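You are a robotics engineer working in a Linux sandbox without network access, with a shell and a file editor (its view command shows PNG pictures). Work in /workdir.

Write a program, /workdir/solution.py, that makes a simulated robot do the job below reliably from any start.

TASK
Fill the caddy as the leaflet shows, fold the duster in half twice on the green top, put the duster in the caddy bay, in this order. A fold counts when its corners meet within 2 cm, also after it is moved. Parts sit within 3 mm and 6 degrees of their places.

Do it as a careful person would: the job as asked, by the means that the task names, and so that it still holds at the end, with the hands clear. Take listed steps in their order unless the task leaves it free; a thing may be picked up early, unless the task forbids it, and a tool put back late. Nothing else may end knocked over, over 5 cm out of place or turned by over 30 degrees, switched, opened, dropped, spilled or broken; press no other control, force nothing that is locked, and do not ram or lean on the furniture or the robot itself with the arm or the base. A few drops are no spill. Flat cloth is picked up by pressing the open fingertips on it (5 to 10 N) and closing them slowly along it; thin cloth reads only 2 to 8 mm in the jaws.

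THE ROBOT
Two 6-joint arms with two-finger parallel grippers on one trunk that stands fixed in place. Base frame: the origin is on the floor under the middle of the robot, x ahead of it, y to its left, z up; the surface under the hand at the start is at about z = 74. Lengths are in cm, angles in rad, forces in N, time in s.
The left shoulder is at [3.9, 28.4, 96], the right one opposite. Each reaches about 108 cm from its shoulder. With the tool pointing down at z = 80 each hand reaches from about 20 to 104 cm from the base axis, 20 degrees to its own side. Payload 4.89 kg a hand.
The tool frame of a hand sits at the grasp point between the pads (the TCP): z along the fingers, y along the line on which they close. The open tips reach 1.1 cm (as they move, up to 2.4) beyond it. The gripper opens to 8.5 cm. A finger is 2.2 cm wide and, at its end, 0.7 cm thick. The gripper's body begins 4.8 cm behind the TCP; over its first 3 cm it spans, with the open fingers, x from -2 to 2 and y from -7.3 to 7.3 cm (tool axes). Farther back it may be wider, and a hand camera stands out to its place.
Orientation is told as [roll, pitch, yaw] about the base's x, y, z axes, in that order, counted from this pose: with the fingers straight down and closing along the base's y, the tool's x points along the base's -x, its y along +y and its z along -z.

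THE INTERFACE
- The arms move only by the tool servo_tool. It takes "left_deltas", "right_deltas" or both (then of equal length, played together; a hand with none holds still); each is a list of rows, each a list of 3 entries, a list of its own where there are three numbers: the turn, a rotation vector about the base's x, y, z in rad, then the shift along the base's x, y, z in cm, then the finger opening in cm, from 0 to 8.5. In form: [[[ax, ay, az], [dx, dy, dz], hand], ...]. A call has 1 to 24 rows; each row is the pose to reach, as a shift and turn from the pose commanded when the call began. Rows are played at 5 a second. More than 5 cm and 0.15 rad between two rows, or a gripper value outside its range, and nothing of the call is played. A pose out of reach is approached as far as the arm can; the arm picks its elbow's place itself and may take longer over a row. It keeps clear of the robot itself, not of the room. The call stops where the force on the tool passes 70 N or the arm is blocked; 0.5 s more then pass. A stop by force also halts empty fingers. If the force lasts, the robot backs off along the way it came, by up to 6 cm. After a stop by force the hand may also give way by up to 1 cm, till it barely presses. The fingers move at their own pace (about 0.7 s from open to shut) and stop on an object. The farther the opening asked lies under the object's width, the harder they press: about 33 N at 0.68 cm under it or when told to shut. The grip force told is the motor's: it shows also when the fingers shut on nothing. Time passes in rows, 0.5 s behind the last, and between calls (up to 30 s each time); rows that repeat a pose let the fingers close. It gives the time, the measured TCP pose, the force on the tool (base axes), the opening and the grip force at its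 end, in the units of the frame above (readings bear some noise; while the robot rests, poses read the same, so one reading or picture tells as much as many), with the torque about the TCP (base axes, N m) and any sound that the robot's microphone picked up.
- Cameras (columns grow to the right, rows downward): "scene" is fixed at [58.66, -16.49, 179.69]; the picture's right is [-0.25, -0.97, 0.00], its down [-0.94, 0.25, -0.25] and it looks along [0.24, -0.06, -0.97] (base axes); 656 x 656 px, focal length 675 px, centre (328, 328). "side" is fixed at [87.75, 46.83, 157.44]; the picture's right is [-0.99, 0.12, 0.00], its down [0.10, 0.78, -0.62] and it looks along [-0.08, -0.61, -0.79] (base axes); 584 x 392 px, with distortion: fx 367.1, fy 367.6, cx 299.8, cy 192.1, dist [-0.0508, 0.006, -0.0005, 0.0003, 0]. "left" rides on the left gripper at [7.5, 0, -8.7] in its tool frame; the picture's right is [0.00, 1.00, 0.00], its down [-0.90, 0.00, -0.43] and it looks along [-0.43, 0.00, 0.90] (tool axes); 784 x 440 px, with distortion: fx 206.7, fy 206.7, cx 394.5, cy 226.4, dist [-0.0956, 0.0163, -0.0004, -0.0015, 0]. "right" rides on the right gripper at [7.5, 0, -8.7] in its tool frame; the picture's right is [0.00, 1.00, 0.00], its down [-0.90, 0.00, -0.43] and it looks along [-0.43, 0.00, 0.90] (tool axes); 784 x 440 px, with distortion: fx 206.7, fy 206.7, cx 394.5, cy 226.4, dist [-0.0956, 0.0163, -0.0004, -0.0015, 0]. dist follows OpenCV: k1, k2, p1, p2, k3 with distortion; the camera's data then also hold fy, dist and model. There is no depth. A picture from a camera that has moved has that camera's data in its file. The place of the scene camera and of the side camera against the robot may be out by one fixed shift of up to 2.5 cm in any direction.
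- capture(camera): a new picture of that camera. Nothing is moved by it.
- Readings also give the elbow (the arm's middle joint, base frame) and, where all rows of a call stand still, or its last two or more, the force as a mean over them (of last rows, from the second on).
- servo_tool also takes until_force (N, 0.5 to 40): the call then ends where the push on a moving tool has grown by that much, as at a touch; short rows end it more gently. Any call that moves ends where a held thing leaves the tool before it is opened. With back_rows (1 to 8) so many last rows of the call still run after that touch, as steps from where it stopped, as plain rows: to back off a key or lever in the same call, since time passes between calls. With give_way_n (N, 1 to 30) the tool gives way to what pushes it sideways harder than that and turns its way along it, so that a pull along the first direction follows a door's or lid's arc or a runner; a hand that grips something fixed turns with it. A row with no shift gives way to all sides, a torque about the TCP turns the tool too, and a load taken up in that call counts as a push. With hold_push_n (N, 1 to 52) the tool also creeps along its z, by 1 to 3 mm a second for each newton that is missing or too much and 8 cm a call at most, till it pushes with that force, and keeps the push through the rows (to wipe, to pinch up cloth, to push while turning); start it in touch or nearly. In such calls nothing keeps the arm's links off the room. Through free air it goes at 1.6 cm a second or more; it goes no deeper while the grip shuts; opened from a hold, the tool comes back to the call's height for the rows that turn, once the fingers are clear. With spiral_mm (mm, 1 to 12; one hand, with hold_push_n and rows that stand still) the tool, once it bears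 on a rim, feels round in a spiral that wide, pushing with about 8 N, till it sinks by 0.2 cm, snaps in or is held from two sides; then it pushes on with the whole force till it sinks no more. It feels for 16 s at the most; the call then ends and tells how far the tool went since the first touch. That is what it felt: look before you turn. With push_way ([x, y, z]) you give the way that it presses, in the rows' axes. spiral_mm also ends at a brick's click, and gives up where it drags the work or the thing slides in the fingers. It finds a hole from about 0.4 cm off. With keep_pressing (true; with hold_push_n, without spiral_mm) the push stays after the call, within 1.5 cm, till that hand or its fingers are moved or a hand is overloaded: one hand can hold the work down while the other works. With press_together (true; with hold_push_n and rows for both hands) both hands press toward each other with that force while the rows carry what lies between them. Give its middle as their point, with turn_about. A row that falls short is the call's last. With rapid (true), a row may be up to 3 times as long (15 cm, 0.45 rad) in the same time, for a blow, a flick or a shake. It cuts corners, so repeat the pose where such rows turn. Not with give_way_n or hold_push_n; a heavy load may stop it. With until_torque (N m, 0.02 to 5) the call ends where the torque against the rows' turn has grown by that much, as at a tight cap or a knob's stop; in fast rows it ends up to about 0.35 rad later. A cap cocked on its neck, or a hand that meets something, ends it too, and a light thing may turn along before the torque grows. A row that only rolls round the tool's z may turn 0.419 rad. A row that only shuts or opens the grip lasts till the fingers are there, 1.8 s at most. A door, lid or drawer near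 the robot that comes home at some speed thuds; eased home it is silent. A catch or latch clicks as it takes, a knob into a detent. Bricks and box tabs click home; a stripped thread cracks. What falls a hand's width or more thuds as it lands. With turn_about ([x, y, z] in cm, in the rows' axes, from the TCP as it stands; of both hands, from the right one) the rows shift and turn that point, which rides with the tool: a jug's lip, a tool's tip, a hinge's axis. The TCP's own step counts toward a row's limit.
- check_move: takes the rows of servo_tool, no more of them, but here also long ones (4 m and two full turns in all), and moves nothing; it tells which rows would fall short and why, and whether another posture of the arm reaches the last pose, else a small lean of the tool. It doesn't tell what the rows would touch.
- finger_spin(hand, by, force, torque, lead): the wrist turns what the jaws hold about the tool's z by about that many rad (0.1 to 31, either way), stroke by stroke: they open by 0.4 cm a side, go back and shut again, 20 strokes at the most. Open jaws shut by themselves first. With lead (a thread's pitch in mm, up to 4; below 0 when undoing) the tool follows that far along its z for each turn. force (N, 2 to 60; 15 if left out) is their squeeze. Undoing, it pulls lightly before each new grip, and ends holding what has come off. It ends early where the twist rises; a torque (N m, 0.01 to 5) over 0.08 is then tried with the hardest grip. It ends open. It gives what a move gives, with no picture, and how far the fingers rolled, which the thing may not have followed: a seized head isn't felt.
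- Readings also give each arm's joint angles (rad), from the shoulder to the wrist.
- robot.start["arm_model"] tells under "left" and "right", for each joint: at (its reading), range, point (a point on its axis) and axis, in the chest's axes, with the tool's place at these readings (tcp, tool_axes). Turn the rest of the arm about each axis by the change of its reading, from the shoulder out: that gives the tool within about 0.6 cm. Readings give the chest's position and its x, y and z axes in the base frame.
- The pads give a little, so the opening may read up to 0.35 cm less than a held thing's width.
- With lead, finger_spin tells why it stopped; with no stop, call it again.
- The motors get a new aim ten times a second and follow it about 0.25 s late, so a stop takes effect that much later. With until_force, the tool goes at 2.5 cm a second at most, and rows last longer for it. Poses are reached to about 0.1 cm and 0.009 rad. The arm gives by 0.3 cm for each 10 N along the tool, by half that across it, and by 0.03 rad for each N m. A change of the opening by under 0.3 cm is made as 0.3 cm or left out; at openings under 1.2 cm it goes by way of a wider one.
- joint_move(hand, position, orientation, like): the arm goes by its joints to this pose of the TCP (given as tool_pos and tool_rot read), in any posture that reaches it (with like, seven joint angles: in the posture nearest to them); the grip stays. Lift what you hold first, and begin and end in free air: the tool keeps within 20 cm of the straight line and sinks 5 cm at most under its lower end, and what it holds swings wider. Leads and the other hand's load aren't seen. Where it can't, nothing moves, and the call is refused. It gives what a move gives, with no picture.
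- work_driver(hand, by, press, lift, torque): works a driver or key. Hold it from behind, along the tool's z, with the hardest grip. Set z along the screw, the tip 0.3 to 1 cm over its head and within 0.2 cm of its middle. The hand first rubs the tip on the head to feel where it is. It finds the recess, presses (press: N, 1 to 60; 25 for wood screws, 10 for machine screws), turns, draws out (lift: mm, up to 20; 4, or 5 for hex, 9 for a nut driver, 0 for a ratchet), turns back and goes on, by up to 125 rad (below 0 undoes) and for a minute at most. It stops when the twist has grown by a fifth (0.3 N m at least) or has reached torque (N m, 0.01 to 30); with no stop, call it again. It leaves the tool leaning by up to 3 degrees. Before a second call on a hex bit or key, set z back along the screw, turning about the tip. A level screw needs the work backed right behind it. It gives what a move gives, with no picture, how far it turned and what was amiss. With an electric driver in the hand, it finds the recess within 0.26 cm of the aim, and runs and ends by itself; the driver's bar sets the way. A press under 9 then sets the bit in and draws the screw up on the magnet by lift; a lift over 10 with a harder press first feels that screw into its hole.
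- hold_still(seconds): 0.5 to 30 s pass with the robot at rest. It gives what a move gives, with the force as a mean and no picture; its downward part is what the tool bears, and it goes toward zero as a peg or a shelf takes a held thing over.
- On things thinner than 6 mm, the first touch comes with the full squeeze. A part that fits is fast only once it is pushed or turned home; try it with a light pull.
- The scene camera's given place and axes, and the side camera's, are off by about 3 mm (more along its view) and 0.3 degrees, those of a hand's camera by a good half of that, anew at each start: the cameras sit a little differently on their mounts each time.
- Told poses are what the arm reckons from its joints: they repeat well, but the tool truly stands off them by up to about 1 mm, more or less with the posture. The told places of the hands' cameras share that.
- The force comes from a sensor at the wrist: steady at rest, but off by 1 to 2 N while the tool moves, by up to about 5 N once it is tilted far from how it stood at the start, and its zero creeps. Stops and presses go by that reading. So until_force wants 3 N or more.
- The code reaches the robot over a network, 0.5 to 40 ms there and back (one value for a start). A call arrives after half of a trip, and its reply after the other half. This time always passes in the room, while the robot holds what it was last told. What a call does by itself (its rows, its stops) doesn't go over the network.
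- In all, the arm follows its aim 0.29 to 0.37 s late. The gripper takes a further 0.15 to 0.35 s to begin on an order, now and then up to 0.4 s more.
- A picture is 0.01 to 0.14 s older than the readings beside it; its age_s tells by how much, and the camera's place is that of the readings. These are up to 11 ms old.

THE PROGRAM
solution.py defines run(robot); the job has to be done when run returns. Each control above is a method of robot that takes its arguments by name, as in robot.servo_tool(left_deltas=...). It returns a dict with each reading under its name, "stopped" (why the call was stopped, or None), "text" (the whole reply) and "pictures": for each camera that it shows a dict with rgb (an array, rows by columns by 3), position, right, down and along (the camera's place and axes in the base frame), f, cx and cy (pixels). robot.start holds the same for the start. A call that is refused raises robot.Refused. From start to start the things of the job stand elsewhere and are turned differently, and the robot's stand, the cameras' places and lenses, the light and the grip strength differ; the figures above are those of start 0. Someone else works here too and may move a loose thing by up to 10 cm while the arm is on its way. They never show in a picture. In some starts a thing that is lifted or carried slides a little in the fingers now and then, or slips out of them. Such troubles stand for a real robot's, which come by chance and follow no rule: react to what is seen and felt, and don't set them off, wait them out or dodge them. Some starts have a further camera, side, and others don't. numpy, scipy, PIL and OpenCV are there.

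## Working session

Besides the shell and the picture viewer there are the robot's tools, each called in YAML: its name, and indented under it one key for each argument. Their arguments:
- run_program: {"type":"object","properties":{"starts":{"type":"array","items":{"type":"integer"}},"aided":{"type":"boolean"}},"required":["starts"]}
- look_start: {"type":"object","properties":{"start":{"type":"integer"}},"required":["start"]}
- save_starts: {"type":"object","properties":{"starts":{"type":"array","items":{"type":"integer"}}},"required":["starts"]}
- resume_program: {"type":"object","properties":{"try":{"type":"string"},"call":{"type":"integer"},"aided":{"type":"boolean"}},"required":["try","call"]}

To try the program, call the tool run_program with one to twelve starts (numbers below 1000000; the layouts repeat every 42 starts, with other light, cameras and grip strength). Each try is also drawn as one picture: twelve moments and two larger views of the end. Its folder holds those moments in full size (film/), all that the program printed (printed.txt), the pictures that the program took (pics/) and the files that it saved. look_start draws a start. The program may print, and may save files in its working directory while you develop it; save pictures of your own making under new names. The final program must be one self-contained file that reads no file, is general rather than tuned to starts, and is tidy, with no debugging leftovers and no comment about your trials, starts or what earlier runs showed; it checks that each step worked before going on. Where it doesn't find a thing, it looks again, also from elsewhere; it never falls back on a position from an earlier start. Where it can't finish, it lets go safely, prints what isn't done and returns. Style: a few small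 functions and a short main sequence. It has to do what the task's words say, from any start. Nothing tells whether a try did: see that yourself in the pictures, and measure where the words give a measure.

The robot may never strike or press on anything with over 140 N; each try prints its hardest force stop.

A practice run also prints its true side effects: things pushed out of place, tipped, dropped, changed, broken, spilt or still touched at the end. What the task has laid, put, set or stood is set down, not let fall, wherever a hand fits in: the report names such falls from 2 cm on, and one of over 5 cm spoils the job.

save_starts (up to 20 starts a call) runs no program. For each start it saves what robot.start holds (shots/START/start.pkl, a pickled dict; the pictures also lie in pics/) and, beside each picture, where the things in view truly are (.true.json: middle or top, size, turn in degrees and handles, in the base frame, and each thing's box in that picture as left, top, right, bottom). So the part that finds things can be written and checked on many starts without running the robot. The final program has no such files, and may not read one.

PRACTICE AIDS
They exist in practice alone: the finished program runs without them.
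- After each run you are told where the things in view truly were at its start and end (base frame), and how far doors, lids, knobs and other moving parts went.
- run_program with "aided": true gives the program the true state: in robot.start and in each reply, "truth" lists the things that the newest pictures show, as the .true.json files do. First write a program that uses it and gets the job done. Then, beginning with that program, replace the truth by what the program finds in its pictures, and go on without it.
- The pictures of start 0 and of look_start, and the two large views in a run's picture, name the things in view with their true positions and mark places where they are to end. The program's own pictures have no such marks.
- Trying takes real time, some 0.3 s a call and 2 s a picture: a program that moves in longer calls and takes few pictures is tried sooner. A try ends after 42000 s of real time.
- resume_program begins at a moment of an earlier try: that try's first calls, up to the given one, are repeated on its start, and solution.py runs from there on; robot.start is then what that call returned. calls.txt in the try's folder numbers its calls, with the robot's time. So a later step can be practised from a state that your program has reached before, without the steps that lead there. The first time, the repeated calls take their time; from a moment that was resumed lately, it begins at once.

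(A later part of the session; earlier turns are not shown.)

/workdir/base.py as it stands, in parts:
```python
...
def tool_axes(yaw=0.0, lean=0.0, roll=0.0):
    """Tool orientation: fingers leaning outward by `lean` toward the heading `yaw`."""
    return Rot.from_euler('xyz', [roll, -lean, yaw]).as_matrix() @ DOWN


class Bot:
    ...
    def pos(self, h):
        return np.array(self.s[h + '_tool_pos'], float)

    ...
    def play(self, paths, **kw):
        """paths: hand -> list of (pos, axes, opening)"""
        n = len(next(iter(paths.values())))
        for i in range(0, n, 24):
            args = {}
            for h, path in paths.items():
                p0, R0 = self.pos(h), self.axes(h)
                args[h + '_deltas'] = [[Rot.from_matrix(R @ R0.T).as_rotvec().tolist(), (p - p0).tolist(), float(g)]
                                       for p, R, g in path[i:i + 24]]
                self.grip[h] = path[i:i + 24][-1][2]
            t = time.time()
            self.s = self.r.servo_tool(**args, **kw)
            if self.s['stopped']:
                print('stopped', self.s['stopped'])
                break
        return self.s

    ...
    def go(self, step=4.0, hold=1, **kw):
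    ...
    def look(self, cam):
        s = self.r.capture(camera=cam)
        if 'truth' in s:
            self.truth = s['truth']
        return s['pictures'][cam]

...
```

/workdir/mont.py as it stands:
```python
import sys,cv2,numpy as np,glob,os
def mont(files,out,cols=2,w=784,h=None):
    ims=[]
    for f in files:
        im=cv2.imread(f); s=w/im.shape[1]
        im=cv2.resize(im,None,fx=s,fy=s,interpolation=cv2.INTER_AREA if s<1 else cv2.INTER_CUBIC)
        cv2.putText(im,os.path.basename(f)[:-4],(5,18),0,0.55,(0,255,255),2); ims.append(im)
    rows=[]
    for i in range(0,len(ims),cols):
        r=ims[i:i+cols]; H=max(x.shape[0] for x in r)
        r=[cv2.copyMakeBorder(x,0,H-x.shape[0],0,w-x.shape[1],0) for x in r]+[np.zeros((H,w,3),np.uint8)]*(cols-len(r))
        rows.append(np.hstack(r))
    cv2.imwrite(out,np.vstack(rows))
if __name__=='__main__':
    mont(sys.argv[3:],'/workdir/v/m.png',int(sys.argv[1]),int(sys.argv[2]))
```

View /workdir/v/m.png

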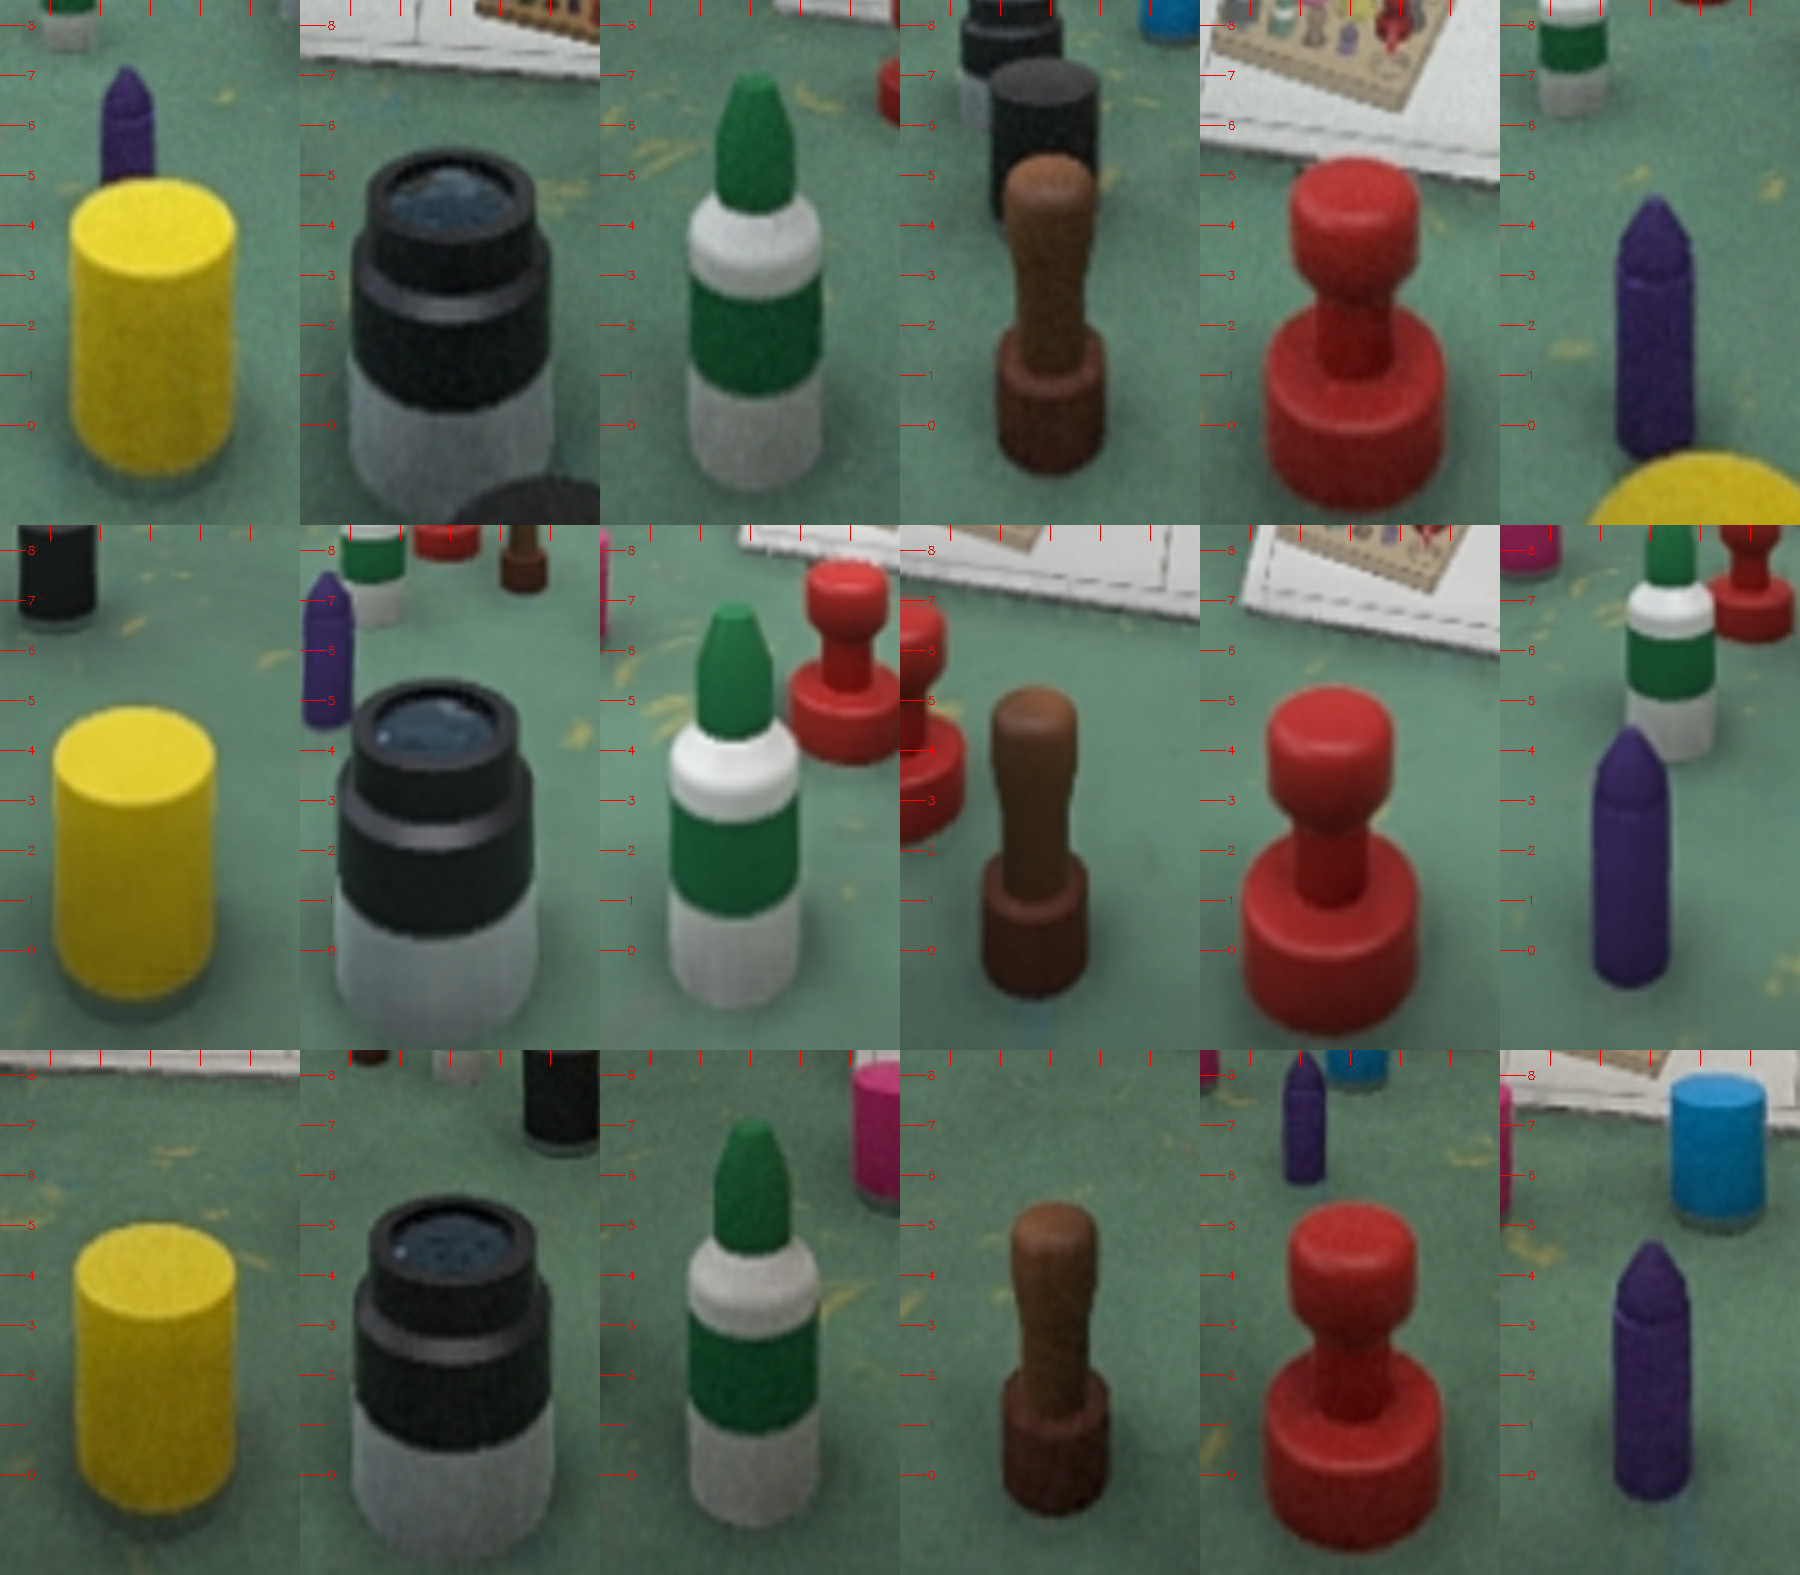

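```bash
cd /workdir; python3 mont.py 2 784 $(ls runs/003_start10/pics/*right.png | sed -n 2,6p) $(ls runs/003_start2/pics/*right.png | sed -n 3p)
```

```text
(no output)
```

View /workdir/v/m.png

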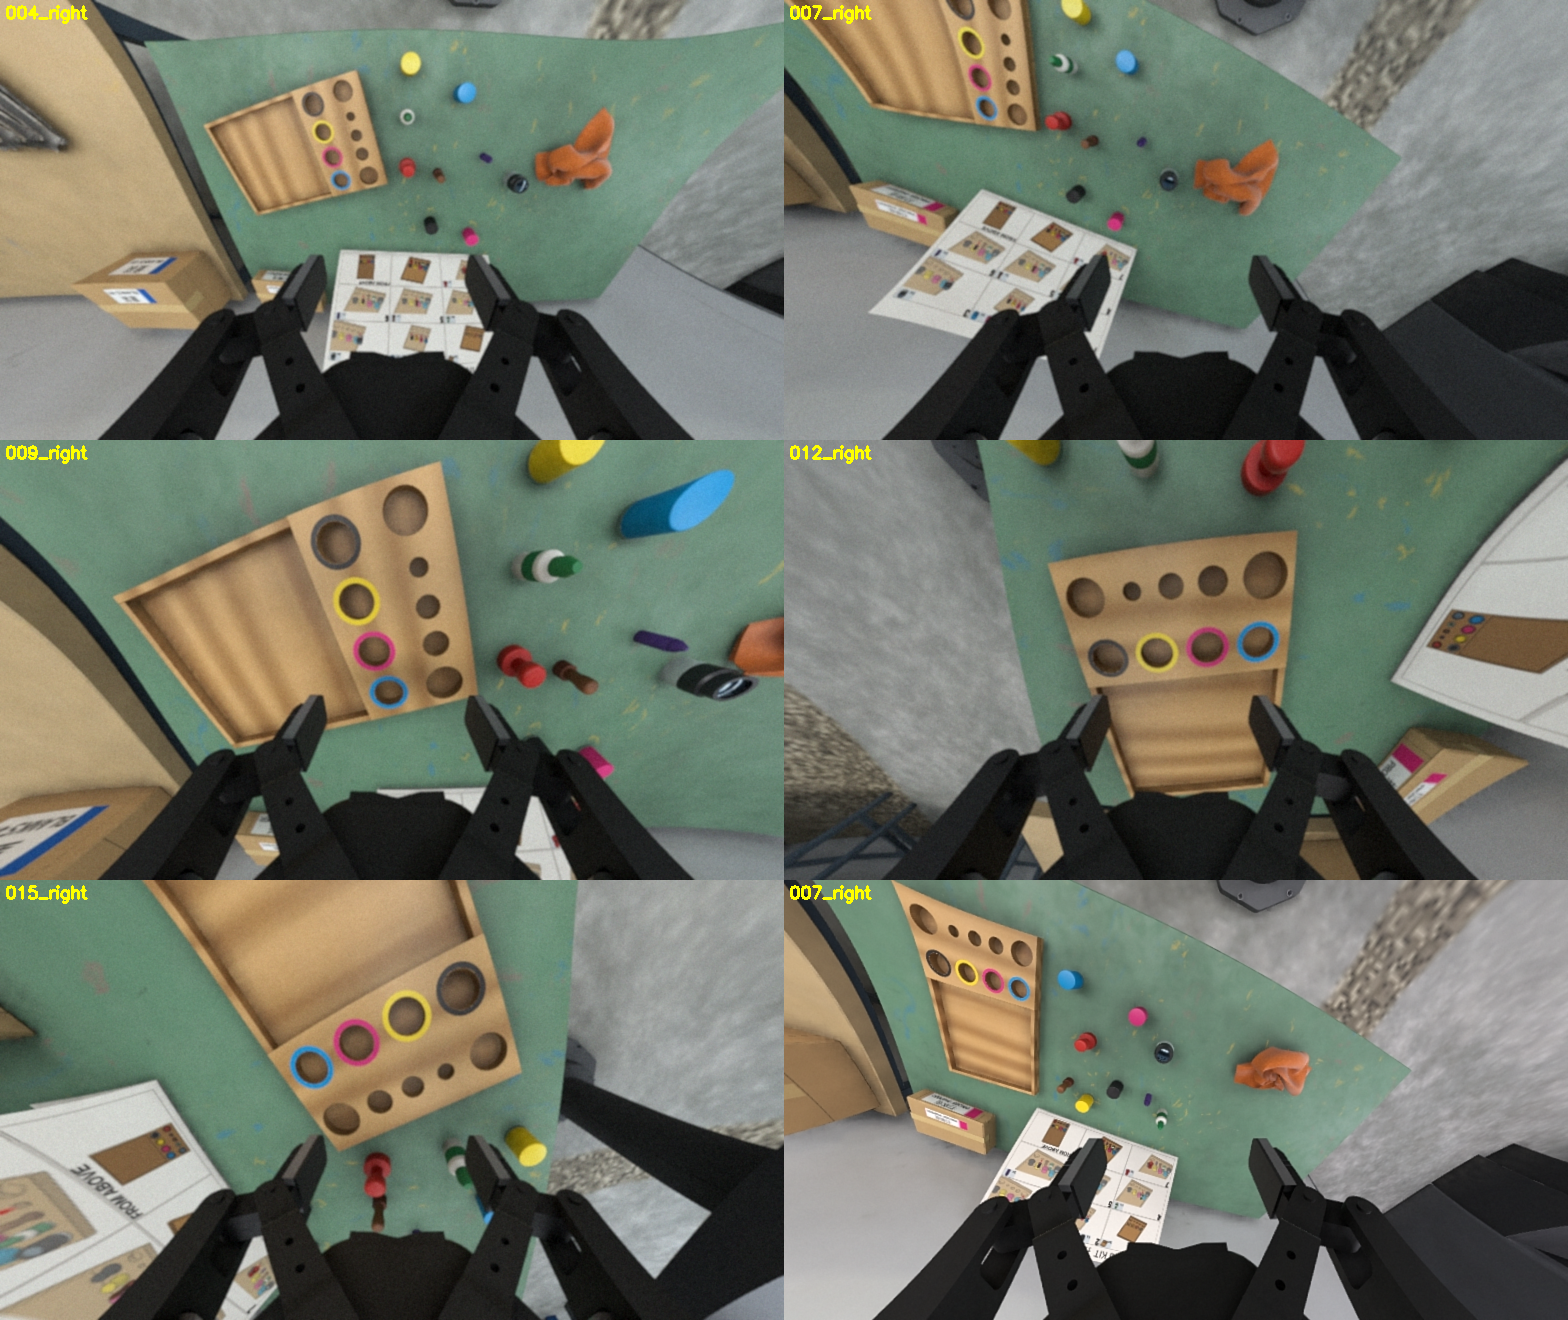

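```bash
cd /workdir; cat >> base.py <<'E'


LOG = open('log.txt', 'w')
def log(*a):
    print(*[np.round(x, 2).tolist() if isinstance(x, (np.ndarray, float)) else x for x in a], file=LOG, flush=True)

TOP = 74.0
BASES = {'left': np.array([6.0, 42.0, 96.0]), 'right': np.array([6.0, -42.0, 96.0])}
# hole x, y, radius of the part, height, grip width, tip height
PARTS = {
    'cyan ink pot': (-7.8, -7.2, 1.6, 4.2, 3.2, 2.3), 'magenta ink pot': (-2.6, -7.2, 1.6, 4.2, 3.2, 2.3),
    'yellow ink pot': (2.6, -7.2, 1.6, 4.2, 3.2, 2.3), 'black ink pot': (7.8, -7.2, 1.6, 4.2, 3.2, 2.3),
    'stand magnifier': (-8.3, -13.5, 2.0, 4.8, 4.0, 2.1), 'dropper bottle': (-3.5, -13.5, 1.3, 7.0, 2.6, 2.3),
    'small dabber': (0.3, -13.5, 1.1, 5.2, 1.7, 2.6), 'marking crayon': (3.9, -13.5, 0.8, 4.6, 1.6, 2.1),
    'round proof stamp': (8.4, -13.5, 1.8, 5.0, 2.5, 2.6)}


def stretch(hand, p, R):
    w = p - 24.2 * R[:, 2] - BASES[hand]
    phi = np.arctan2(w[1], w[0]) + (1 if hand == 'left' else -1) * np.arcsin(min(1, 13.3 / np.hypot(w[0], w[1])))
    k = np.cross(R[:, 2], [-np.sin(phi), np.cos(phi), 0])
    w = w - 10 * k / max(np.linalg.norm(k), 1e-6)
    return np.hypot(w @ [np.cos(phi), np.sin(phi), 0], w[2])


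def clearance(p, R, w, posts):
    balls = [(x, s * (w / 2 + 0.35), z, 0.5) for x in (-0.7, 0.7) for s in (-1, 1) for z in (1.9, 0.8, -0.3, -1.4)]
    balls += [(0, s * (w / 2 + y), z, r) for s in (-1, 1) for y, z, r in ((1.2, -2.4, 1.4), (1.8, -4.8, 1.8))]
    balls += [(0, 0, -7.5, 3.2), (7.5, 0, -9.5, 2.5)]
    balls = np.array(balls); c = p + balls[:, :3] @ R.T
    gap = 9.0
    for x, y, r, top in posts:
        d = np.hypot(np.maximum(np.hypot(c[:, 0] - x, c[:, 1] - y) - r, 0), np.maximum(c[:, 2] - top, 0)) - balls[:, 3]
        gap = min(gap, d.min())
    return gap


def best_yaw(hand, p, lean, w, posts):
    best = (-np.inf, None)
    for yaw in np.radians(np.arange(-100, 101, 5)):
        R = tool_axes(yaw, lean)
        if max(stretch(hand, p + [0, 0, dz], R) for dz in (0, 7)) < 80.3:
            best = max(best, (min(clearance(p, R, w, posts), 1.2) - 0.15 * abs(yaw), yaw))
    return best
E
cat > fill.py <<'E'

def truth_all(b):
    b.look('right')
    return {t['name']: t for t in b.truth}

def fill(b, T):
    b.go(left=([45, 55, 106], tool_axes(0.3)))
    for n, (hx, hy, r, h, w, tip) in PARTS.items():
        def hole():
            c = T['caddy']; a = np.radians(c['yaw'])
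            return np.array(c['centre'][:2]) + hx * np.array([np.cos(a), np.sin(a)]) + hy * np.array([-np.sin(a), np.cos(a)])
        posts = [(*T[m]['centre'][:2], PARTS[m][2], T[m]['foot_top_z'][1]) for m in PARTS if m != n]
        plans = []
        for lean in np.radians([0, 10, 20, 30, 40]):
            hz = tip + 2.35 * np.cos(lean) + 1.1 * np.sin(lean)
            s1, y1 = best_yaw('right', np.array([*T[n]['centre'][:2], TOP + hz]), lean, w + 1.6, posts)
            s2, y2 = best_yaw('right', np.array([*hole(), TOP + 0.7 + hz]), lean, w + 0.9, posts)
            plans.append((min(s1, s2) - 0.8 * lean, lean, hz, y1, y2, s1, s2))
        _, lean, hz, y1, y2, s1, s2 = max(plans, key=lambda p: p[0])
        log(n, 'lean', lean, 'yaws', y1, y2, 'clear', s1, s2)
        if y1 is None or y2 is None:
            continue
        b.go(right=([*T[n]['centre'][:2], TOP + 11], tool_axes(y1, lean), w + 1.6), hold=2)
        old = np.array(T[n]['centre']); T.update(truth_all(b))
        if np.linalg.norm(old - T[n]['centre']) > 0.2:
            log('   MOVED', old, T[n]['centre'])
            b.go(right=([*T[n]['centre'][:2], TOP + 11], tool_axes(y1, lean), w + 1.6), hold=2)
        b.go(right=([*T[n]['centre'][:2], TOP + hz],), step=2.5)
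        s = b.go(right=(None, None, w - 0.7), hold=3)
        log('   grip', s['right_opening'], s['right_gripper_force'], s['right_wrist_force'])
        s = b.go(right=(b.pos('right') + [0, 0, 8],), hold=0)
        s = b.go(right=([*hole(), TOP + hz + 8], tool_axes(y2, lean)), hold=0)
        s = b.go(right=([*hole(), TOP + hz + 2.8],), hold=2, step=2.5)
        T.update(truth_all(b))
        off = np.array(T[n]['centre']) - b.pos('right') - [0, 0, h / 2 - hz]
        log('   held', s['right_opening'], off, T[n]['tilt'], b.pos('right')[:2] - hole())
        s = b.go(right=([*hole(), TOP + hz + 0.2],), step=0.3, hold=0, until_force=6)
        log('   down', s['stopped'], b.pos('right')[2] - hz, s['right_wrist_force'])
        if b.pos('right')[2] - hz > 75.5:
            s = b.go(right=(None,), hold=3, hold_push_n=12, spiral_mm=4, push_way=[0, 0, -1])
            log('   spiral', s['stopped'], b.pos('right') - [*hole(), hz], s['right_wrist_force'], s['t'], [l for l in s['text'].split('\n') if not l.startswith(('left', 'right', 'chest', 't:'))])
        b.go(right=(None, None, w + 0.9), hold=2)
        b.go(right=([*b.pos('right')[:2], TOP + 11],), step=3)
        T.update(truth_all(b))
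        log('   end', np.array(T[n]['centre'][:2]) - hole(), T[n]['foot_top_z'], T[n]['tilt'], T['caddy']['centre'], T['caddy']['yaw'], b.s['t'])
E
cat > exp.py <<'E'

def run(robot):
    b = Bot(robot)
    T = {t['name']: t for t in b.truth}
    fill(b, T)
    b.go(right=([55, -45, 105], tool_axes()))
E
sed -i "s/print('stopped', self.s\['stopped'\])/log('   stopped', self.s['stopped'])/" base.py
cat base.py fill.py exp.py > solution.py
```

```text
(no output)
```

run_program:
  starts: [0,1,2,3,4,5,6,8]
  aided: true

```text
start 0: the program ran to its end; ended at 170 s after 111 calls; force stops 0; side effects: none; picture: runs/004_start0/film.png
truly, at the start (base frame, cm): caddy middle [77.9, -45.5, 75.1], turned -86.0 degrees; cyan ink pot middle [97.7, -29.6, 76.1], turned 54.0 degrees; magenta ink pot middle [85.0, -1.4, 76.1], turned 132.0 degrees; yellow ink pot middle [60.7, -23.7, 76.1], turned 58.0 degrees; black ink pot middle [81.3, -26.5, 76.1], turned -58.0 degrees; stand magnifier middle [88.0, -23.9, 76.4], turned -112.0 degrees; dropper bottle middle [80.1, -12.9, 77.5], turned 50.0 degrees; small dabber middle [74.4, -28.1, 76.6], turned 177.0 degrees; round proof stamp middle [95.8, -13.8, 76.5], turned 153.0 degrees; marking crayon middle [66.9, -20.8, 76.3], turned -87.0 degrees; duster middle [71.7, 15.1, 76.1], its own corners [[75.6, 16.7, 74.1], [82.2, 12.2, 75.6], [64.4, 18.3, 74.1], [70.7, 24.4, 74.1]], 24% lying open; green top top [92.0, -15.0, 74.0], turned -90.0 degrees; caddy bay top [84.0, -45.1, 74.8], turned -86.0 degrees
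truly, at the end (base frame, cm): caddy middle [77.9, -45.5, 75.1], turned -86.0 degrees; cyan ink pot middle [70.3, -38.2, 76.9], turned 53.0 degrees; magenta ink pot middle [70.6, -43.4, 76.9], turned 86.0 degrees; yellow ink pot middle [70.9, -48.6, 76.9], turned 13.0 degrees; black ink pot middle [71.3, -53.8, 76.9], turned -103.0 degrees; stand magnifier middle [63.9, -38.2, 77.2], turned -112.0 degrees; dropper bottle middle [64.3, -42.9, 78.3], turned -16.0 degrees; small dabber middle [64.4, -46.7, 77.4], turned 106.0 degrees; round proof stamp middle [65.1, -54.9, 77.3], turned 158.0 degrees; marking crayon middle [64.7, -50.3, 77.1], turned -157.0 degrees; duster middle [71.7, 15.1, 76.1], its own corners [[75.6, 16.7, 74.1], [82.2, 12.2, 75.6], [64.4, 18.3, 74.1], [70.7, 24.4, 74.1]], 24% lying open; green top top [92.0, -15.0, 74.0], turned -90.0 degrees; caddy bay top [84.0, -45.1, 74.8], turned -86.0 degrees

start 1: the program ran to its end; ended at 173 s after 112 calls; force stops 0; side effects: none; picture: runs/004_start1/film.png
truly, at the start (base frame, cm): caddy middle [77.3, -58.5, 75.1], turned -105.0 degrees; cyan ink pot middle [76.0, -20.4, 76.1], turned 5.0 degrees; magenta ink pot middle [91.1, -30.9, 76.1], turned 132.0 degrees; yellow ink pot middle [65.0, -35.5, 76.1], turned -85.0 degrees; black ink pot middle [88.5, -8.8, 76.1], turned -84.0 degrees; stand magnifier middle [92.8, -3.0, 76.4], turned 179.0 degrees; dropper bottle middle [70.5, -23.2, 77.5], turned -55.0 degrees; small dabber middle [91.1, 4.1, 76.6], turned 126.0 degrees; round proof stamp middle [78.1, -4.5, 76.5], turned -13.0 degrees; marking crayon middle [88.6, -14.1, 76.3], turned -115.0 degrees; duster middle [79.6, 20.6, 76.2], its own corners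 [[83.0, 21.3, 74.1], [88.9, 18.4, 76.4], [72.6, 24.9, 78.8], [77.0, 28.1, 74.1]], 20% lying open; green top top [92.0, -15.0, 74.0], turned -90.0 degrees; caddy bay top [83.2, -60.0, 74.8], turned -105.0 degrees
truly, at the end (base frame, cm): caddy middle [77.3, -58.5, 75.1], turned -105.0 degrees; cyan ink pot middle [72.3, -49.1, 76.9], turned 6.0 degrees; magenta ink pot middle [91.8, -35.4, 75.6], turned -169.0 degrees; yellow ink pot middle [69.7, -59.1, 76.9], turned -82.0 degrees; black ink pot middle [88.0, -4.7, 75.6], turned 6.0 degrees; stand magnifier middle [66.4, -47.0, 77.2], turned 178.0 degrees; dropper bottle middle [65.2, -51.7, 78.3], turned 0.0 degrees; small dabber middle [64.3, -55.3, 77.4], turned -159.0 degrees; round proof stamp middle [62.1, -63.1, 77.3], turned -24.0 degrees; marking crayon middle [63.3, -58.7, 77.1], turned -75.0 degrees; duster middle [79.6, 20.6, 76.2], its own corners [[83.0, 21.3, 74.1], [88.9, 18.4, 76.4], [72.6, 24.9, 78.8], [77.0, 28.1, 74.1]], 20% lying open; green top top [92.0, -15.0, 74.0], turned -90.0 degrees; caddy bay top [83.2, -60.0, 74.8], turned -105.0 degrees

start 2: the program ran to its end; ended at 212 s after 113 calls; force stops 0; side effects: none; picture: runs/004_start2/film.png
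truly, at the start (base frame, cm): caddy middle [83.9, -47.4, 75.1], turned -86.0 degrees; cyan ink pot middle [71.0, -30.3, 76.1], turned 61.0 degrees; magenta ink pot middle [72.6, -16.4, 76.1], turned 177.0 degrees; yellow ink pot middle [97.0, -22.8, 76.1], turned -171.0 degrees; black ink pot middle [90.3, -16.6, 76.1], turned -110.0 degrees; stand magnifier middle [77.5, -9.0, 76.4], turned 23.0 degrees; dropper bottle middle [93.6, -3.6, 77.5], turned -48.0 degrees; small dabber middle [93.8, -28.1, 76.6], turned -13.0 degrees; round proof stamp middle [82.0, -25.4, 76.5], turned 23.0 degrees; marking crayon middle [90.2, -8.5, 76.3], turned -142.0 degrees; duster middle [71.6, 15.8, 76.3], its own corners [[74.1, 14.4, 74.1], [78.5, 9.5, 74.1], [66.1, 16.9, 74.1], [67.4, 25.2, 74.1]], 19% lying open; green top top [92.0, -10.0, 74.0], turned -90.0 degrees; caddy bay top [90.0, -47.0, 74.8], turned -86.0 degrees
truly, at the end (base frame, cm): caddy middle [84.6, -47.5, 75.1], turned -88.0 degrees; cyan ink pot middle [80.6, -32.1, 76.1], turned 64.0 degrees; magenta ink pot middle [77.3, -45.2, 76.9], turned 174.0 degrees; yellow ink pot middle [77.5, -50.4, 76.9], turned 148.0 degrees; black ink pot middle [77.6, -55.5, 76.9], turned -161.0 degrees; stand magnifier middle [70.9, -39.6, 77.2], turned 23.0 degrees; dropper bottle middle [71.1, -44.4, 78.3], turned -118.0 degrees; small dabber middle [71.1, -48.2, 77.4], turned -73.0 degrees; round proof stamp middle [71.4, -56.4, 77.3], turned 24.0 degrees; marking crayon middle [71.2, -51.9, 77.1], turned 143.0 degrees; duster middle [71.6, 15.8, 76.3], its own corners [[74.1, 14.4, 74.1], [78.5, 9.5, 74.1], [66.1, 16.9, 74.1], [67.4, 25.2, 74.1]], 19% lying open; green top top [92.0, -10.0, 74.0], turned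 -90.0 degrees; caddy bay top [90.7, -47.3, 74.8], turned -88.0 degrees

start 3: the program ran to its end; ended at 169 s after 110 calls; force stops 0; side effects: none; picture: runs/004_start3/film.png
truly, at the start (base frame, cm): caddy middle [69.7, -47.9, 75.1], turned -19.0 degrees; cyan ink pot middle [59.1, -18.7, 76.1], turned 114.0 degrees; magenta ink pot middle [82.0, -20.7, 76.1], turned -39.0 degrees; yellow ink pot middle [93.8, -21.1, 76.1], turned 140.0 degrees; black ink pot middle [74.7, -6.1, 76.1], turned -171.0 degrees; stand magnifier middle [88.6, -11.8, 76.4], turned -46.0 degrees; dropper bottle middle [74.3, -24.2, 77.5], turned -104.0 degrees; small dabber middle [91.2, 3.5, 76.6], turned 156.0 degrees; round proof stamp middle [75.9, -12.8, 76.5], turned 55.0 degrees; marking crayon middle [81.8, -2.2, 76.3], turned -101.0 degrees; duster middle [74.3, 26.0, 76.5], its own corners [[75.6, 24.2, 74.1], [79.0, 20.9, 74.4], [67.4, 31.7, 74.1], [75.9, 37.6, 74.1]], 20% lying open; green top top [87.0, -10.0, 74.0], turned -90.0 degrees; caddy bay top [71.6, -42.1, 74.8], turned -19.0 degrees
truly, at the end (base frame, cm): caddy middle [69.7, -47.9, 75.1], turned -19.0 degrees; cyan ink pot middle [60.0, -52.1, 76.9], turned 114.0 degrees; magenta ink pot middle [64.9, -53.9, 76.9], turned -39.0 degrees; yellow ink pot middle [69.8, -55.5, 76.9], turned 139.0 degrees; black ink pot middle [74.8, -57.2, 76.9], turned -168.0 degrees; stand magnifier middle [57.5, -57.9, 77.2], turned -46.0 degrees; dropper bottle middle [62.1, -59.6, 78.3], turned -104.0 degrees; small dabber middle [65.6, -60.8, 77.4], turned 136.0 degrees; round proof stamp middle [73.2, -63.4, 77.3], turned 55.0 degrees; marking crayon middle [69.0, -61.9, 77.1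], turned -105.0 degrees; duster middle [74.3, 26.0, 76.5], its own corners [[75.6, 24.2, 74.1], [79.0, 20.9, 74.4], [67.4, 31.7, 74.1], [75.9, 37.6, 74.1]], 20% lying open; green top top [87.0, -10.0, 74.0], turned -90.0 degrees; caddy bay top [71.6, -42.1, 74.8], turned -19.0 degrees

start 4: the program ran to its end; ended at 228 s after 114 calls; force stops 0; side effects: none; picture: runs/004_start4/film.png
truly, at the start (base frame, cm): caddy middle [73.3, -44.6, 75.1], turned -158.0 degrees; cyan ink pot middle [79.0, -20.8, 76.1], turned 88.0 degrees; magenta ink pot middle [92.4, -12.2, 76.1], turned 27.0 degrees; yellow ink pot middle [78.0, -12.4, 76.1], turned -32.0 degrees; black ink pot middle [70.2, 3.8, 76.1], turned 62.0 degrees; stand magnifier middle [88.8, -6.0, 76.4], turned 177.0 degrees; dropper bottle middle [81.3, 0.8, 77.5], turned 0.0 degrees; small dabber middle [95.1, -28.2, 76.6], turned 127.0 degrees; round proof stamp middle [90.2, 10.0, 76.5], turned 169.0 degrees; marking crayon middle [83.9, -8.3, 76.3], turned -109.0 degrees; duster middle [67.3, 23.1, 76.0], its own corners [[70.8, 22.3, 74.1], [74.7, 17.7, 76.4], [61.0, 30.0, 74.1], [69.2, 33.3, 74.1]], 23% lying open; green top top [87.0, -5.0, 74.0], turned -90.0 degrees; caddy bay top [75.6, -50.2, 74.8], turned -158.0 degrees
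truly, at the end (base frame, cm): caddy middle [73.3, -45.1, 75.1], turned -159.0 degrees; cyan ink pot middle [78.1, -35.6, 76.9], turned 86.0 degrees; magenta ink pot middle [73.2, -37.4, 76.9], turned 27.0 degrees; yellow ink pot middle [68.4, -39.3, 76.9], turned -33.0 degrees; black ink pot middle [63.5, -41.1, 76.9], turned 61.0 degrees; stand magnifier middle [76.3, -29.6, 77.2], turned 177.0 degrees; dropper bottle middle [71.8, -31.2, 78.3], turned 0.0 degrees; small dabber middle [68.2, -32.6, 77.4], turned 153.0 degrees; round proof stamp middle [60.6, -35.4, 77.3], turned 168.0 degrees; marking crayon middle [64.8, -33.9, 77.1], turned -104.0 degrees; duster middle [67.3, 23.1, 76.0], its own corners [[70.8, 22.3, 74.1], [74.7, 17.7, 76.4], [61.0, 30.0, 74.1], [69.2, 33.3, 74.1]], 23% lying open; green top top [87.0, -5.0, 74.0], turned -90.0 degrees; caddy bay top [75.4, -50.8, 74.8], turned -159.0 degrees

start 5: the program ran to its end; ended at 173 s after 111 calls; force stops 0; side effects: none; picture: runs/004_start5/film.png
truly, at the start (base frame, cm): caddy middle [80.2, -51.3, 75.1], turned -156.0 degrees; cyan ink pot middle [86.6, -11.3, 76.1], turned 8.0 degrees; magenta ink pot middle [72.3, -13.5, 76.1], turned -64.0 degrees; yellow ink pot middle [64.1, -22.7, 76.1], turned -150.0 degrees; black ink pot middle [89.6, -22.6, 76.1], turned -119.0 degrees; stand magnifier middle [71.4, -21.0, 76.4], turned 23.0 degrees; dropper bottle middle [97.6, -16.3, 77.5], turned -50.0 degrees; small dabber middle [90.7, -4.0, 76.6], turned -6.0 degrees; round proof stamp middle [78.6, -11.6, 76.5], turned -41.0 degrees; marking crayon middle [87.3, -15.9, 76.3], turned 84.0 degrees; duster middle [78.7, 17.2, 76.0], its own corners [[82.4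, 17.1, 74.1], [82.2, 10.0, 75.8], [82.4, 20.2, 77.5], [84.5, 26.6, 74.2]], 24% lying open; green top top [92.0, -10.0, 74.0], turned -90.0 degrees; caddy bay top [82.7, -56.8, 74.8], turned -156.0 degrees
truly, at the end (base frame, cm): caddy middle [80.1, -51.3, 75.1], turned -156.0 degrees; cyan ink pot middle [84.4, -41.6, 76.9], turned 42.0 degrees; magenta ink pot middle [79.6, -43.6, 76.9], turned -64.0 degrees; yellow ink pot middle [74.8, -45.8, 76.9], turned -151.0 degrees; black ink pot middle [70.1, -47.9, 76.9], turned -119.0 degrees; stand magnifier middle [82.2, -35.6, 77.2], turned 23.0 degrees; dropper bottle middle [77.9, -37.6, 78.3], turned -35.0 degrees; small dabber middle [74.4, -39.0, 77.4], turned 9.0 degrees; round proof stamp middle [67.0, -42.4, 77.3], turned -41.0 degrees; marking crayon middle [71.1, -40.5, 77.1], turned 89.0 degrees; duster middle [78.7, 17.2, 76.0], its own corners [[82.4, 17.1, 74.1], [82.2, 10.0, 75.8], [82.4, 20.2, 77.5], [84.5, 26.6, 74.2]], 24% lying open; green top top [92.0, -10.0, 74.0], turned -90.0 degrees; caddy bay top [82.5, -56.9, 74.8], turned -156.0 degrees

start 6: the program ran to its end; ended at 160 s after 110 calls; force stops 0; side effects: none; picture: runs/004_start6/film.png
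truly, at the start (base frame, cm): caddy middle [72.4, -32.6, 75.1], turned 178.0 degrees; cyan ink pot middle [84.9, 3.5, 76.1], turned -32.0 degrees; magenta ink pot middle [75.4, -8.6, 76.1], turned 79.0 degrees; yellow ink pot middle [61.7, 8.7, 76.1], turned -135.0 degrees; black ink pot middle [57.2, -2.5, 76.1], turned 173.0 degrees; stand magnifier middle [70.8, 2.4, 76.4], turned -96.0 degrees; dropper bottle middle [92.8, -16.3, 77.5], turned -34.0 degrees; small dabber middle [69.3, 13.7, 76.6], turned -75.0 degrees; round proof stamp middle [84.5, 11.2, 76.5], turned -95.0 degrees; marking crayon middle [88.4, -3.8, 76.3], turned -116.0 degrees; duster middle [69.0, 43.5, 75.9], its own corners [[72.8, 42.4, 74.1], [76.6, 39.2, 76.4], [66.3, 50.0, 74.1], [68.5, 53.0, 74.1]], 23% lying open; green top top [87.0, 10.0, 74.0], turned -90.0 degrees; caddy bay top [72.1, -38.7, 74.8], turned 178.0 degrees
truly, at the end (base frame, cm): caddy middle [72.4, -32.6, 75.1], turned 178.0 degrees; cyan ink pot middle [80.5, -25.7, 76.9], turned -32.0 degrees; magenta ink pot middle [75.3, -25.5, 76.9], turned 79.0 degrees; yellow ink pot middle [70.1, -25.4, 76.9], turned -134.0 degrees; black ink pot middle [64.9, -25.1, 76.9], turned 172.0 degrees; stand magnifier middle [81.1, -19.4, 77.2], turned -97.0 degrees; dropper bottle middle [76.3, -19.2, 78.3], turned -34.0 degrees; small dabber middle [72.5, -19.1, 77.4], turned -76.0 degrees; round proof stamp middle [64.4, -18.8, 77.3], turned -95.0 degrees; marking crayon middle [69.0, -19.0, 77.1], turned -116.0 degrees; duster middle [69.0, 43.5, 75.9], its own corners [[72.8, 42.4, 74.1], [76.6, 39.2, 76.4], [66.3, 50.0, 74.1], [68.5, 53.0, 74.1]], 23% lying open; green top top [87.0, 10.0, 74.0], turned -90.0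 degrees; caddy bay top [72.1, -38.7, 74.8], turned 178.0 degrees

start 8: the program ran to its end; ended at 193 s after 112 calls; force stops 0; side effects: none; picture: runs/004_start8/film.png
truly, at the start (base frame, cm): caddy middle [82.4, -54.6, 75.1], turned -85.0 degrees; cyan ink pot middle [90.4, -34.5, 76.1], turned -45.0 degrees; magenta ink pot middle [91.6, 5.4, 76.1], turned 38.0 degrees; yellow ink pot middle [68.9, -26.8, 76.1], turned 134.0 degrees; black ink pot middle [83.8, -19.8, 76.1], turned -70.0 degrees; stand magnifier middle [67.8, -15.5, 76.4], turned 70.0 degrees; dropper bottle middle [81.9, -6.5, 77.5], turned 37.0 degrees; small dabber middle [87.4, -11.3, 76.6], turned 85.0 degrees; round proof stamp middle [90.6, -6.2, 76.5], turned 80.0 degrees; marking crayon middle [74.6, -8.9, 76.3], turned 17.0 degrees; duster middle [79.0, 24.3, 76.2], its own corners [[81.0, 23.0, 74.1], [83.8, 19.7, 75.8], [69.5, 27.7, 74.1], [80.0, 35.4, 74.1]], 22% lying open; green top top [92.0, -10.0, 74.0], turned -90.0 degrees; caddy bay top [88.4, -54.1, 74.8], turned -85.0 degrees
truly, at the end (base frame, cm): caddy middle [82.8, -54.5, 75.1], turned -86.0 degrees; cyan ink pot middle [75.0, -47.3, 76.9], turned -45.0 degrees; magenta ink pot middle [75.5, -52.5, 76.9], turned -17.0 degrees; yellow ink pot middle [75.9, -57.6, 76.9], turned 89.0 degrees; black ink pot middle [76.3, -62.8, 76.9], turned -110.0 degrees; stand magnifier middle [68.7, -47.3, 77.2], turned 71.0 degrees; dropper bottle middle [69.1, -52.1, 78.3], turned -28.0 degrees; small dabber middle [69.3, -55.8, 77.4], turned 16.0 degrees; round proof stamp middle [69.9, -63.9, 77.3], turned 85.0 degrees; marking crayon middle [69.7, -59.4, 77.1], turned -37.0 degrees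; duster middle [79.0, 24.3, 76.2], its own corners [[81.0, 23.0, 74.1], [83.8, 19.7, 75.8], [69.5, 27.7, 74.1], [80.0, 35.4, 74.1]], 22% lying open; green top top [92.0, -10.0, 74.0], turned -90.0 degrees; caddy bay top [88.9, -54.0, 74.8], turned -86.0 degrees
```

```bash
cd /workdir; cat runs/004_start0/log.txt | cut -c1-330; grep -H -E "MOVED|stopped" runs/004*/log.txt | grep -v "push on" | cut -c1-200 | head -20
```

```text
cyan ink pot lean 0.17 yaws 0.0 0.0 clear 1.2 1.2
   grip 3.19 26.0 [0.0, 0.0, 0.3]
   held 3.19 [0.05, 0.02, -0.03] 0 [0.08, 0.0]
   stopped stopped in row 9 (right hand): the force on the tool changed by as much as was asked; the commanded pose now lies on the row's line, as far along as the tool got
   down stopped in row 9 (right hand): the force on the tool changed by as much as was asked; the commanded pose now lies on the row's line, as far along as the tool got 74.85 [0.4, 0.1, 0.2]
   end [0.13, 0.02] [74.8, 79.0] 0 [77.9, -45.5, 75.1] -86.0 20.9
magenta ink pot lean 0.0 yaws 0.0 -0.79 clear 1.2 1.08
   grip 3.17 26.3 [-0.1, 0.7, 0.3]
   held 3.17 [-0.02, -0.02, -0.1] 0 [-0.02, 0.03]
   stopped stopped in row 9 (right hand): the force on the tool changed by as much as was asked; the commanded pose now lies on the row's line, as far along as the tool got
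   down stopped in row 9 (right hand): the force on the tool changed by as much as was asked; the commanded pose now lies on the row's line, as far along as the tool got 74.85 [0.5, 0.0, 0.7]
   end [-0.04, 0.01] [74.8, 79.0] 0 [77.9, -45.5, 75.1] -86.0 39.2
yellow ink pot lean 0.0 yaws 0.0 -0.79 clear 1.2 1.08
   grip 3.19 25.7 [0.1, 0.2, 0.2]
   held 3.19 [0.06, 0.06, -0.07] 0 [0.04, -0.06]
   stopped stopped in row 9 (right hand): the force on the tool changed by as much as was asked; the commanded pose now lies on the row's line, as far along as the tool got
   down stopped in row 9 (right hand): the force on the tool changed by as much as was asked; the commanded pose now lies on the row's line, as far along as the tool got 74.85 [0.4, 0.3, 1.0]
   end [0.0, -0.0] [74.8, 79.0] 0 [77.9, -45.5, 75.1] -86.0 55.9
black ink pot lean 0.0 yaws 0.0 -0.79 clear 1.2 1.08
   grip 3.19 25.5 [0.2, -0.1, 0.5]
   held 3.19 [0.04, 0.04, 0.02] 0 [-0.0, -0.06]
   stopped stopped in row 9 (right hand): the force on the tool changed by as much as was asked; the commanded pose now lies on the row's line, as far along as the tool got
   down stopped in row 9 (right hand): the force on the tool changed by as much as was asked; the commanded pose now lies on the row's line, as far along as the tool got 74.82 [0.1, 0.4, 1.1]
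   end [0.04, -0.02] [74.8, 79.0] 0 [77.9, -45.5, 75.1] -86.0 74.9
stand magnifier lean 0.0 yaws 0.0 0.0 clear 1.2 1.2
   grip 4.0 25.6 [0.5, -0.1, 2.6]
   held 4.0 [0.04, -0.03, -0.06] 0 [0.01, -0.01]
   stopped stopped in row 9 (right hand): the force on the tool changed by as much as was asked; the commanded pose now lies on the row's line, as far along as the tool got
   down stopped in row 9 (right hand): the force on the tool changed by as much as was asked; the commanded pose now lies on the row's line, as far along as the tool got 74.84 [0.7, 0.0, 0.7]
   end [0.05, -0.04] [74.8, 79.6] 0 [77.9, -45.5, 75.1] -86.0 92.2
dropper bottle lean 0.0 yaws 0.0 -1.13 clear 1.2 1.03
   grip 2.56 25.5 [0.4, 0.5, -0.3]
   held 2.56 [0.0, 0.05, -0.0] 1 [0.01, 0.0]
   stopped stopped in row 9 (right hand): the force on the tool changed by as much as was asked; the commanded pose now lies on the row's line, as far along as the tool got
   down stopped in row 9 (right hand): the force on the tool changed by as much as was asked; the commanded pose now lies on the row's line, as far along as the tool got 74.82 [0.7, 0.0, 0.2]
   end [0.01, 0.05] [74.8, 81.8] 0 [77.9, -45.5, 75.1] -86.0 109.6
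small dabber lean 0.0 yaws 0.0 -1.22 clear 1.2 1.02
   grip 1.76 24.4 [0.3, 0.0, 0.0]
   held 1.76 [0.03, 0.11, 0.02] 0 [0.02, 0.03]
   stopped stopped in row 5 (right hand): the force on the tool changed by as much as was asked; the commanded pose now lies on the row's line, as far along as the tool got
   down stopped in row 5 (right hand): the force on the tool changed by as much as was asked; the commanded pose now lies on the row's line, as far along as the tool got 76.11 [0.2, -0.6, 0.7]
   stopped stopped in row 4 (right hand): it sank and bears again, or is held from two sides; the commanded pose is now the measured one
   spiral stopped in row 4 (right hand): it sank and bears again, or is held from two sides; the commanded pose is now the measured one [-0.07, -0.07, 74.55] [0.4, 0.5, 1.2] 127.7 ['the right tool went since the first touch: [-0.1, -0.03, -1.57]', 'stopped in row 4 (right hand): it sank and bears again, or is held from two sides
   end [-0.05, 0.04] [74.8, 80.0] 0 [77.9, -45.5, 75.1] -86.0 130.7
marking crayon lean 0.0 yaws 0.0 -1.22 clear 1.2 1.02
   grip 1.6 28.1 [0.0, 0.5, 0.3]
   held 1.6 [0.0, 0.0, 0.04] 0 [-0.0, 0.03]
   stopped stopped in row 9 (right hand): the force on the tool changed by as much as was asked; the commanded pose now lies on the row's line, as far along as the tool got
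   down stopped in row 9 (right hand): the force on the tool changed by as much as was asked; the commanded pose now lies on the row's line, as far along as the tool got 74.8 [0.7, 0.2, 0.7]
   end [-0.0, 0.03] [74.8, 79.4] 0 [77.9, -45.5, 75.1] -86.0 148.7
round proof stamp lean 0.17 yaws 0.0 0.09 clear 1.2 1.19
   grip 2.56 28.9 [0.2, -0.5, 0.6]
   held 2.56 [0.06, 0.04, -0.07] 1 [0.02, -0.02]
   stopped stopped in row 9 (right hand): the force on the tool changed by as much as was asked; the commanded pose now lies on the row's line, as far along as the tool got
   down stopped in row 9 (right hand): the force on the tool changed by as much as was asked; the commanded pose now lies on the row's line, as far along as the tool got 74.87 [0.0, -0.3, 1.0]
   end [0.08, -0.08] [74.8, 79.8] 0 [77.9, -45.5, 75.1] -86.0 167.6
runs/004_start0/log.txt:   stopped stopped in row 9 (right hand): the force on the tool changed by as much as was asked; the commanded pose now lies on the row's line, as far along as the tool got
runs/004_start0/log.txt:   down stopped in row 9 (right hand): the force on the tool changed by as much as was asked; the commanded pose now lies on the row's line, as far along as the tool got 74.85 
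runs/004_start0/log.txt:   stopped stopped in row 9 (right hand): the force on the tool changed by as much as was asked; the commanded pose now lies on the row's line, as far along as the tool got
runs/004_start0/log.txt:   down stopped in row 9 (right hand): the force on the tool changed by as much as was asked; the commanded pose now lies on the row's line, as far along as the tool got 74.85 
runs/004_start0/log.txt:   stopped stopped in row 9 (right hand): the force on the tool changed by as much as was asked; the commanded pose now lies on the row's line, as far along as the tool got
runs/004_start0/log.txt:   down stopped in row 9 (right hand): the force on the tool changed by as much as was asked; the commanded pose now lies on the row's line, as far along as the tool got 74.85 
runs/004_start0/log.txt:   stopped stopped in row 9 (right hand): the force on the tool changed by as much as was asked; the commanded pose now lies on the row's line, as far along as the tool got
runs/004_start0/log.txt:   down stopped in row 9 (right hand): the force on the tool changed by as much as was asked; the commanded pose now lies on the row's line, as far along as the tool got 74.82 
runs/004_start0/log.txt:   stopped stopped in row 9 (right hand): the force on the tool changed by as much as was asked; the commanded pose now lies on the row's line, as far along as the tool got
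runs/004_start0/log.txt:   down stopped in row 9 (right hand): the force on the tool changed by as much as was asked; the commanded pose now lies on the row's line, as far along as the tool got 74.84 
runs/004_start0/log.txt:   stopped stopped in row 9 (right hand): the force on the tool changed by as much as was asked; the commanded pose now lies on the row's line, as far along as the tool got
runs/004_start0/log.txt:   down stopped in row 9 (right hand): the force on the tool changed by as much as was asked; the commanded pose now lies on the row's line, as far along as the tool got 74.82 
runs/004_start0/log.txt:   stopped stopped in row 5 (right hand): the force on the tool changed by as much as was asked; the commanded pose now lies on the row's line, as far along as the tool got
runs/004_start0/log.txt:   down stopped in row 5 (right hand): the force on the tool changed by as much as was asked; the commanded pose now lies on the row's line, as far along as the tool got 76.11 
runs/004_start0/log.txt:   stopped stopped in row 4 (right hand): it sank and bears again, or is held from two sides; the commanded pose is now the measured one
runs/004_start0/log.txt:   spiral stopped in row 4 (right hand): it sank and bears again, or is held from two sides; the commanded pose is now the measured one [-0.07, -0.07, 74.55] [0.4, 0.5, 1.2] 12
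runs/004_start0/log.txt:   stopped stopped in row 9 (right hand): the force on the tool changed by as much as was asked; the commanded pose now lies on the row's line, as far along as the tool got
runs/004_start0/log.txt:   down stopped in row 9 (right hand): the force on the tool changed by as much as was asked; the commanded pose now lies on the row's line, as far along as the tool got 74.8 [
runs/004_start0/log.txt:   stopped stopped in row 9 (right hand): the force on the tool changed by as much as was asked; the commanded pose now lies on the row's line, as far along as the tool got
runs/004_start0/log.txt:   down stopped in row 9 (right hand): the force on the tool changed by as much as was asked; the commanded pose now lies on the row's line, as far along as the tool got 74.87 
```

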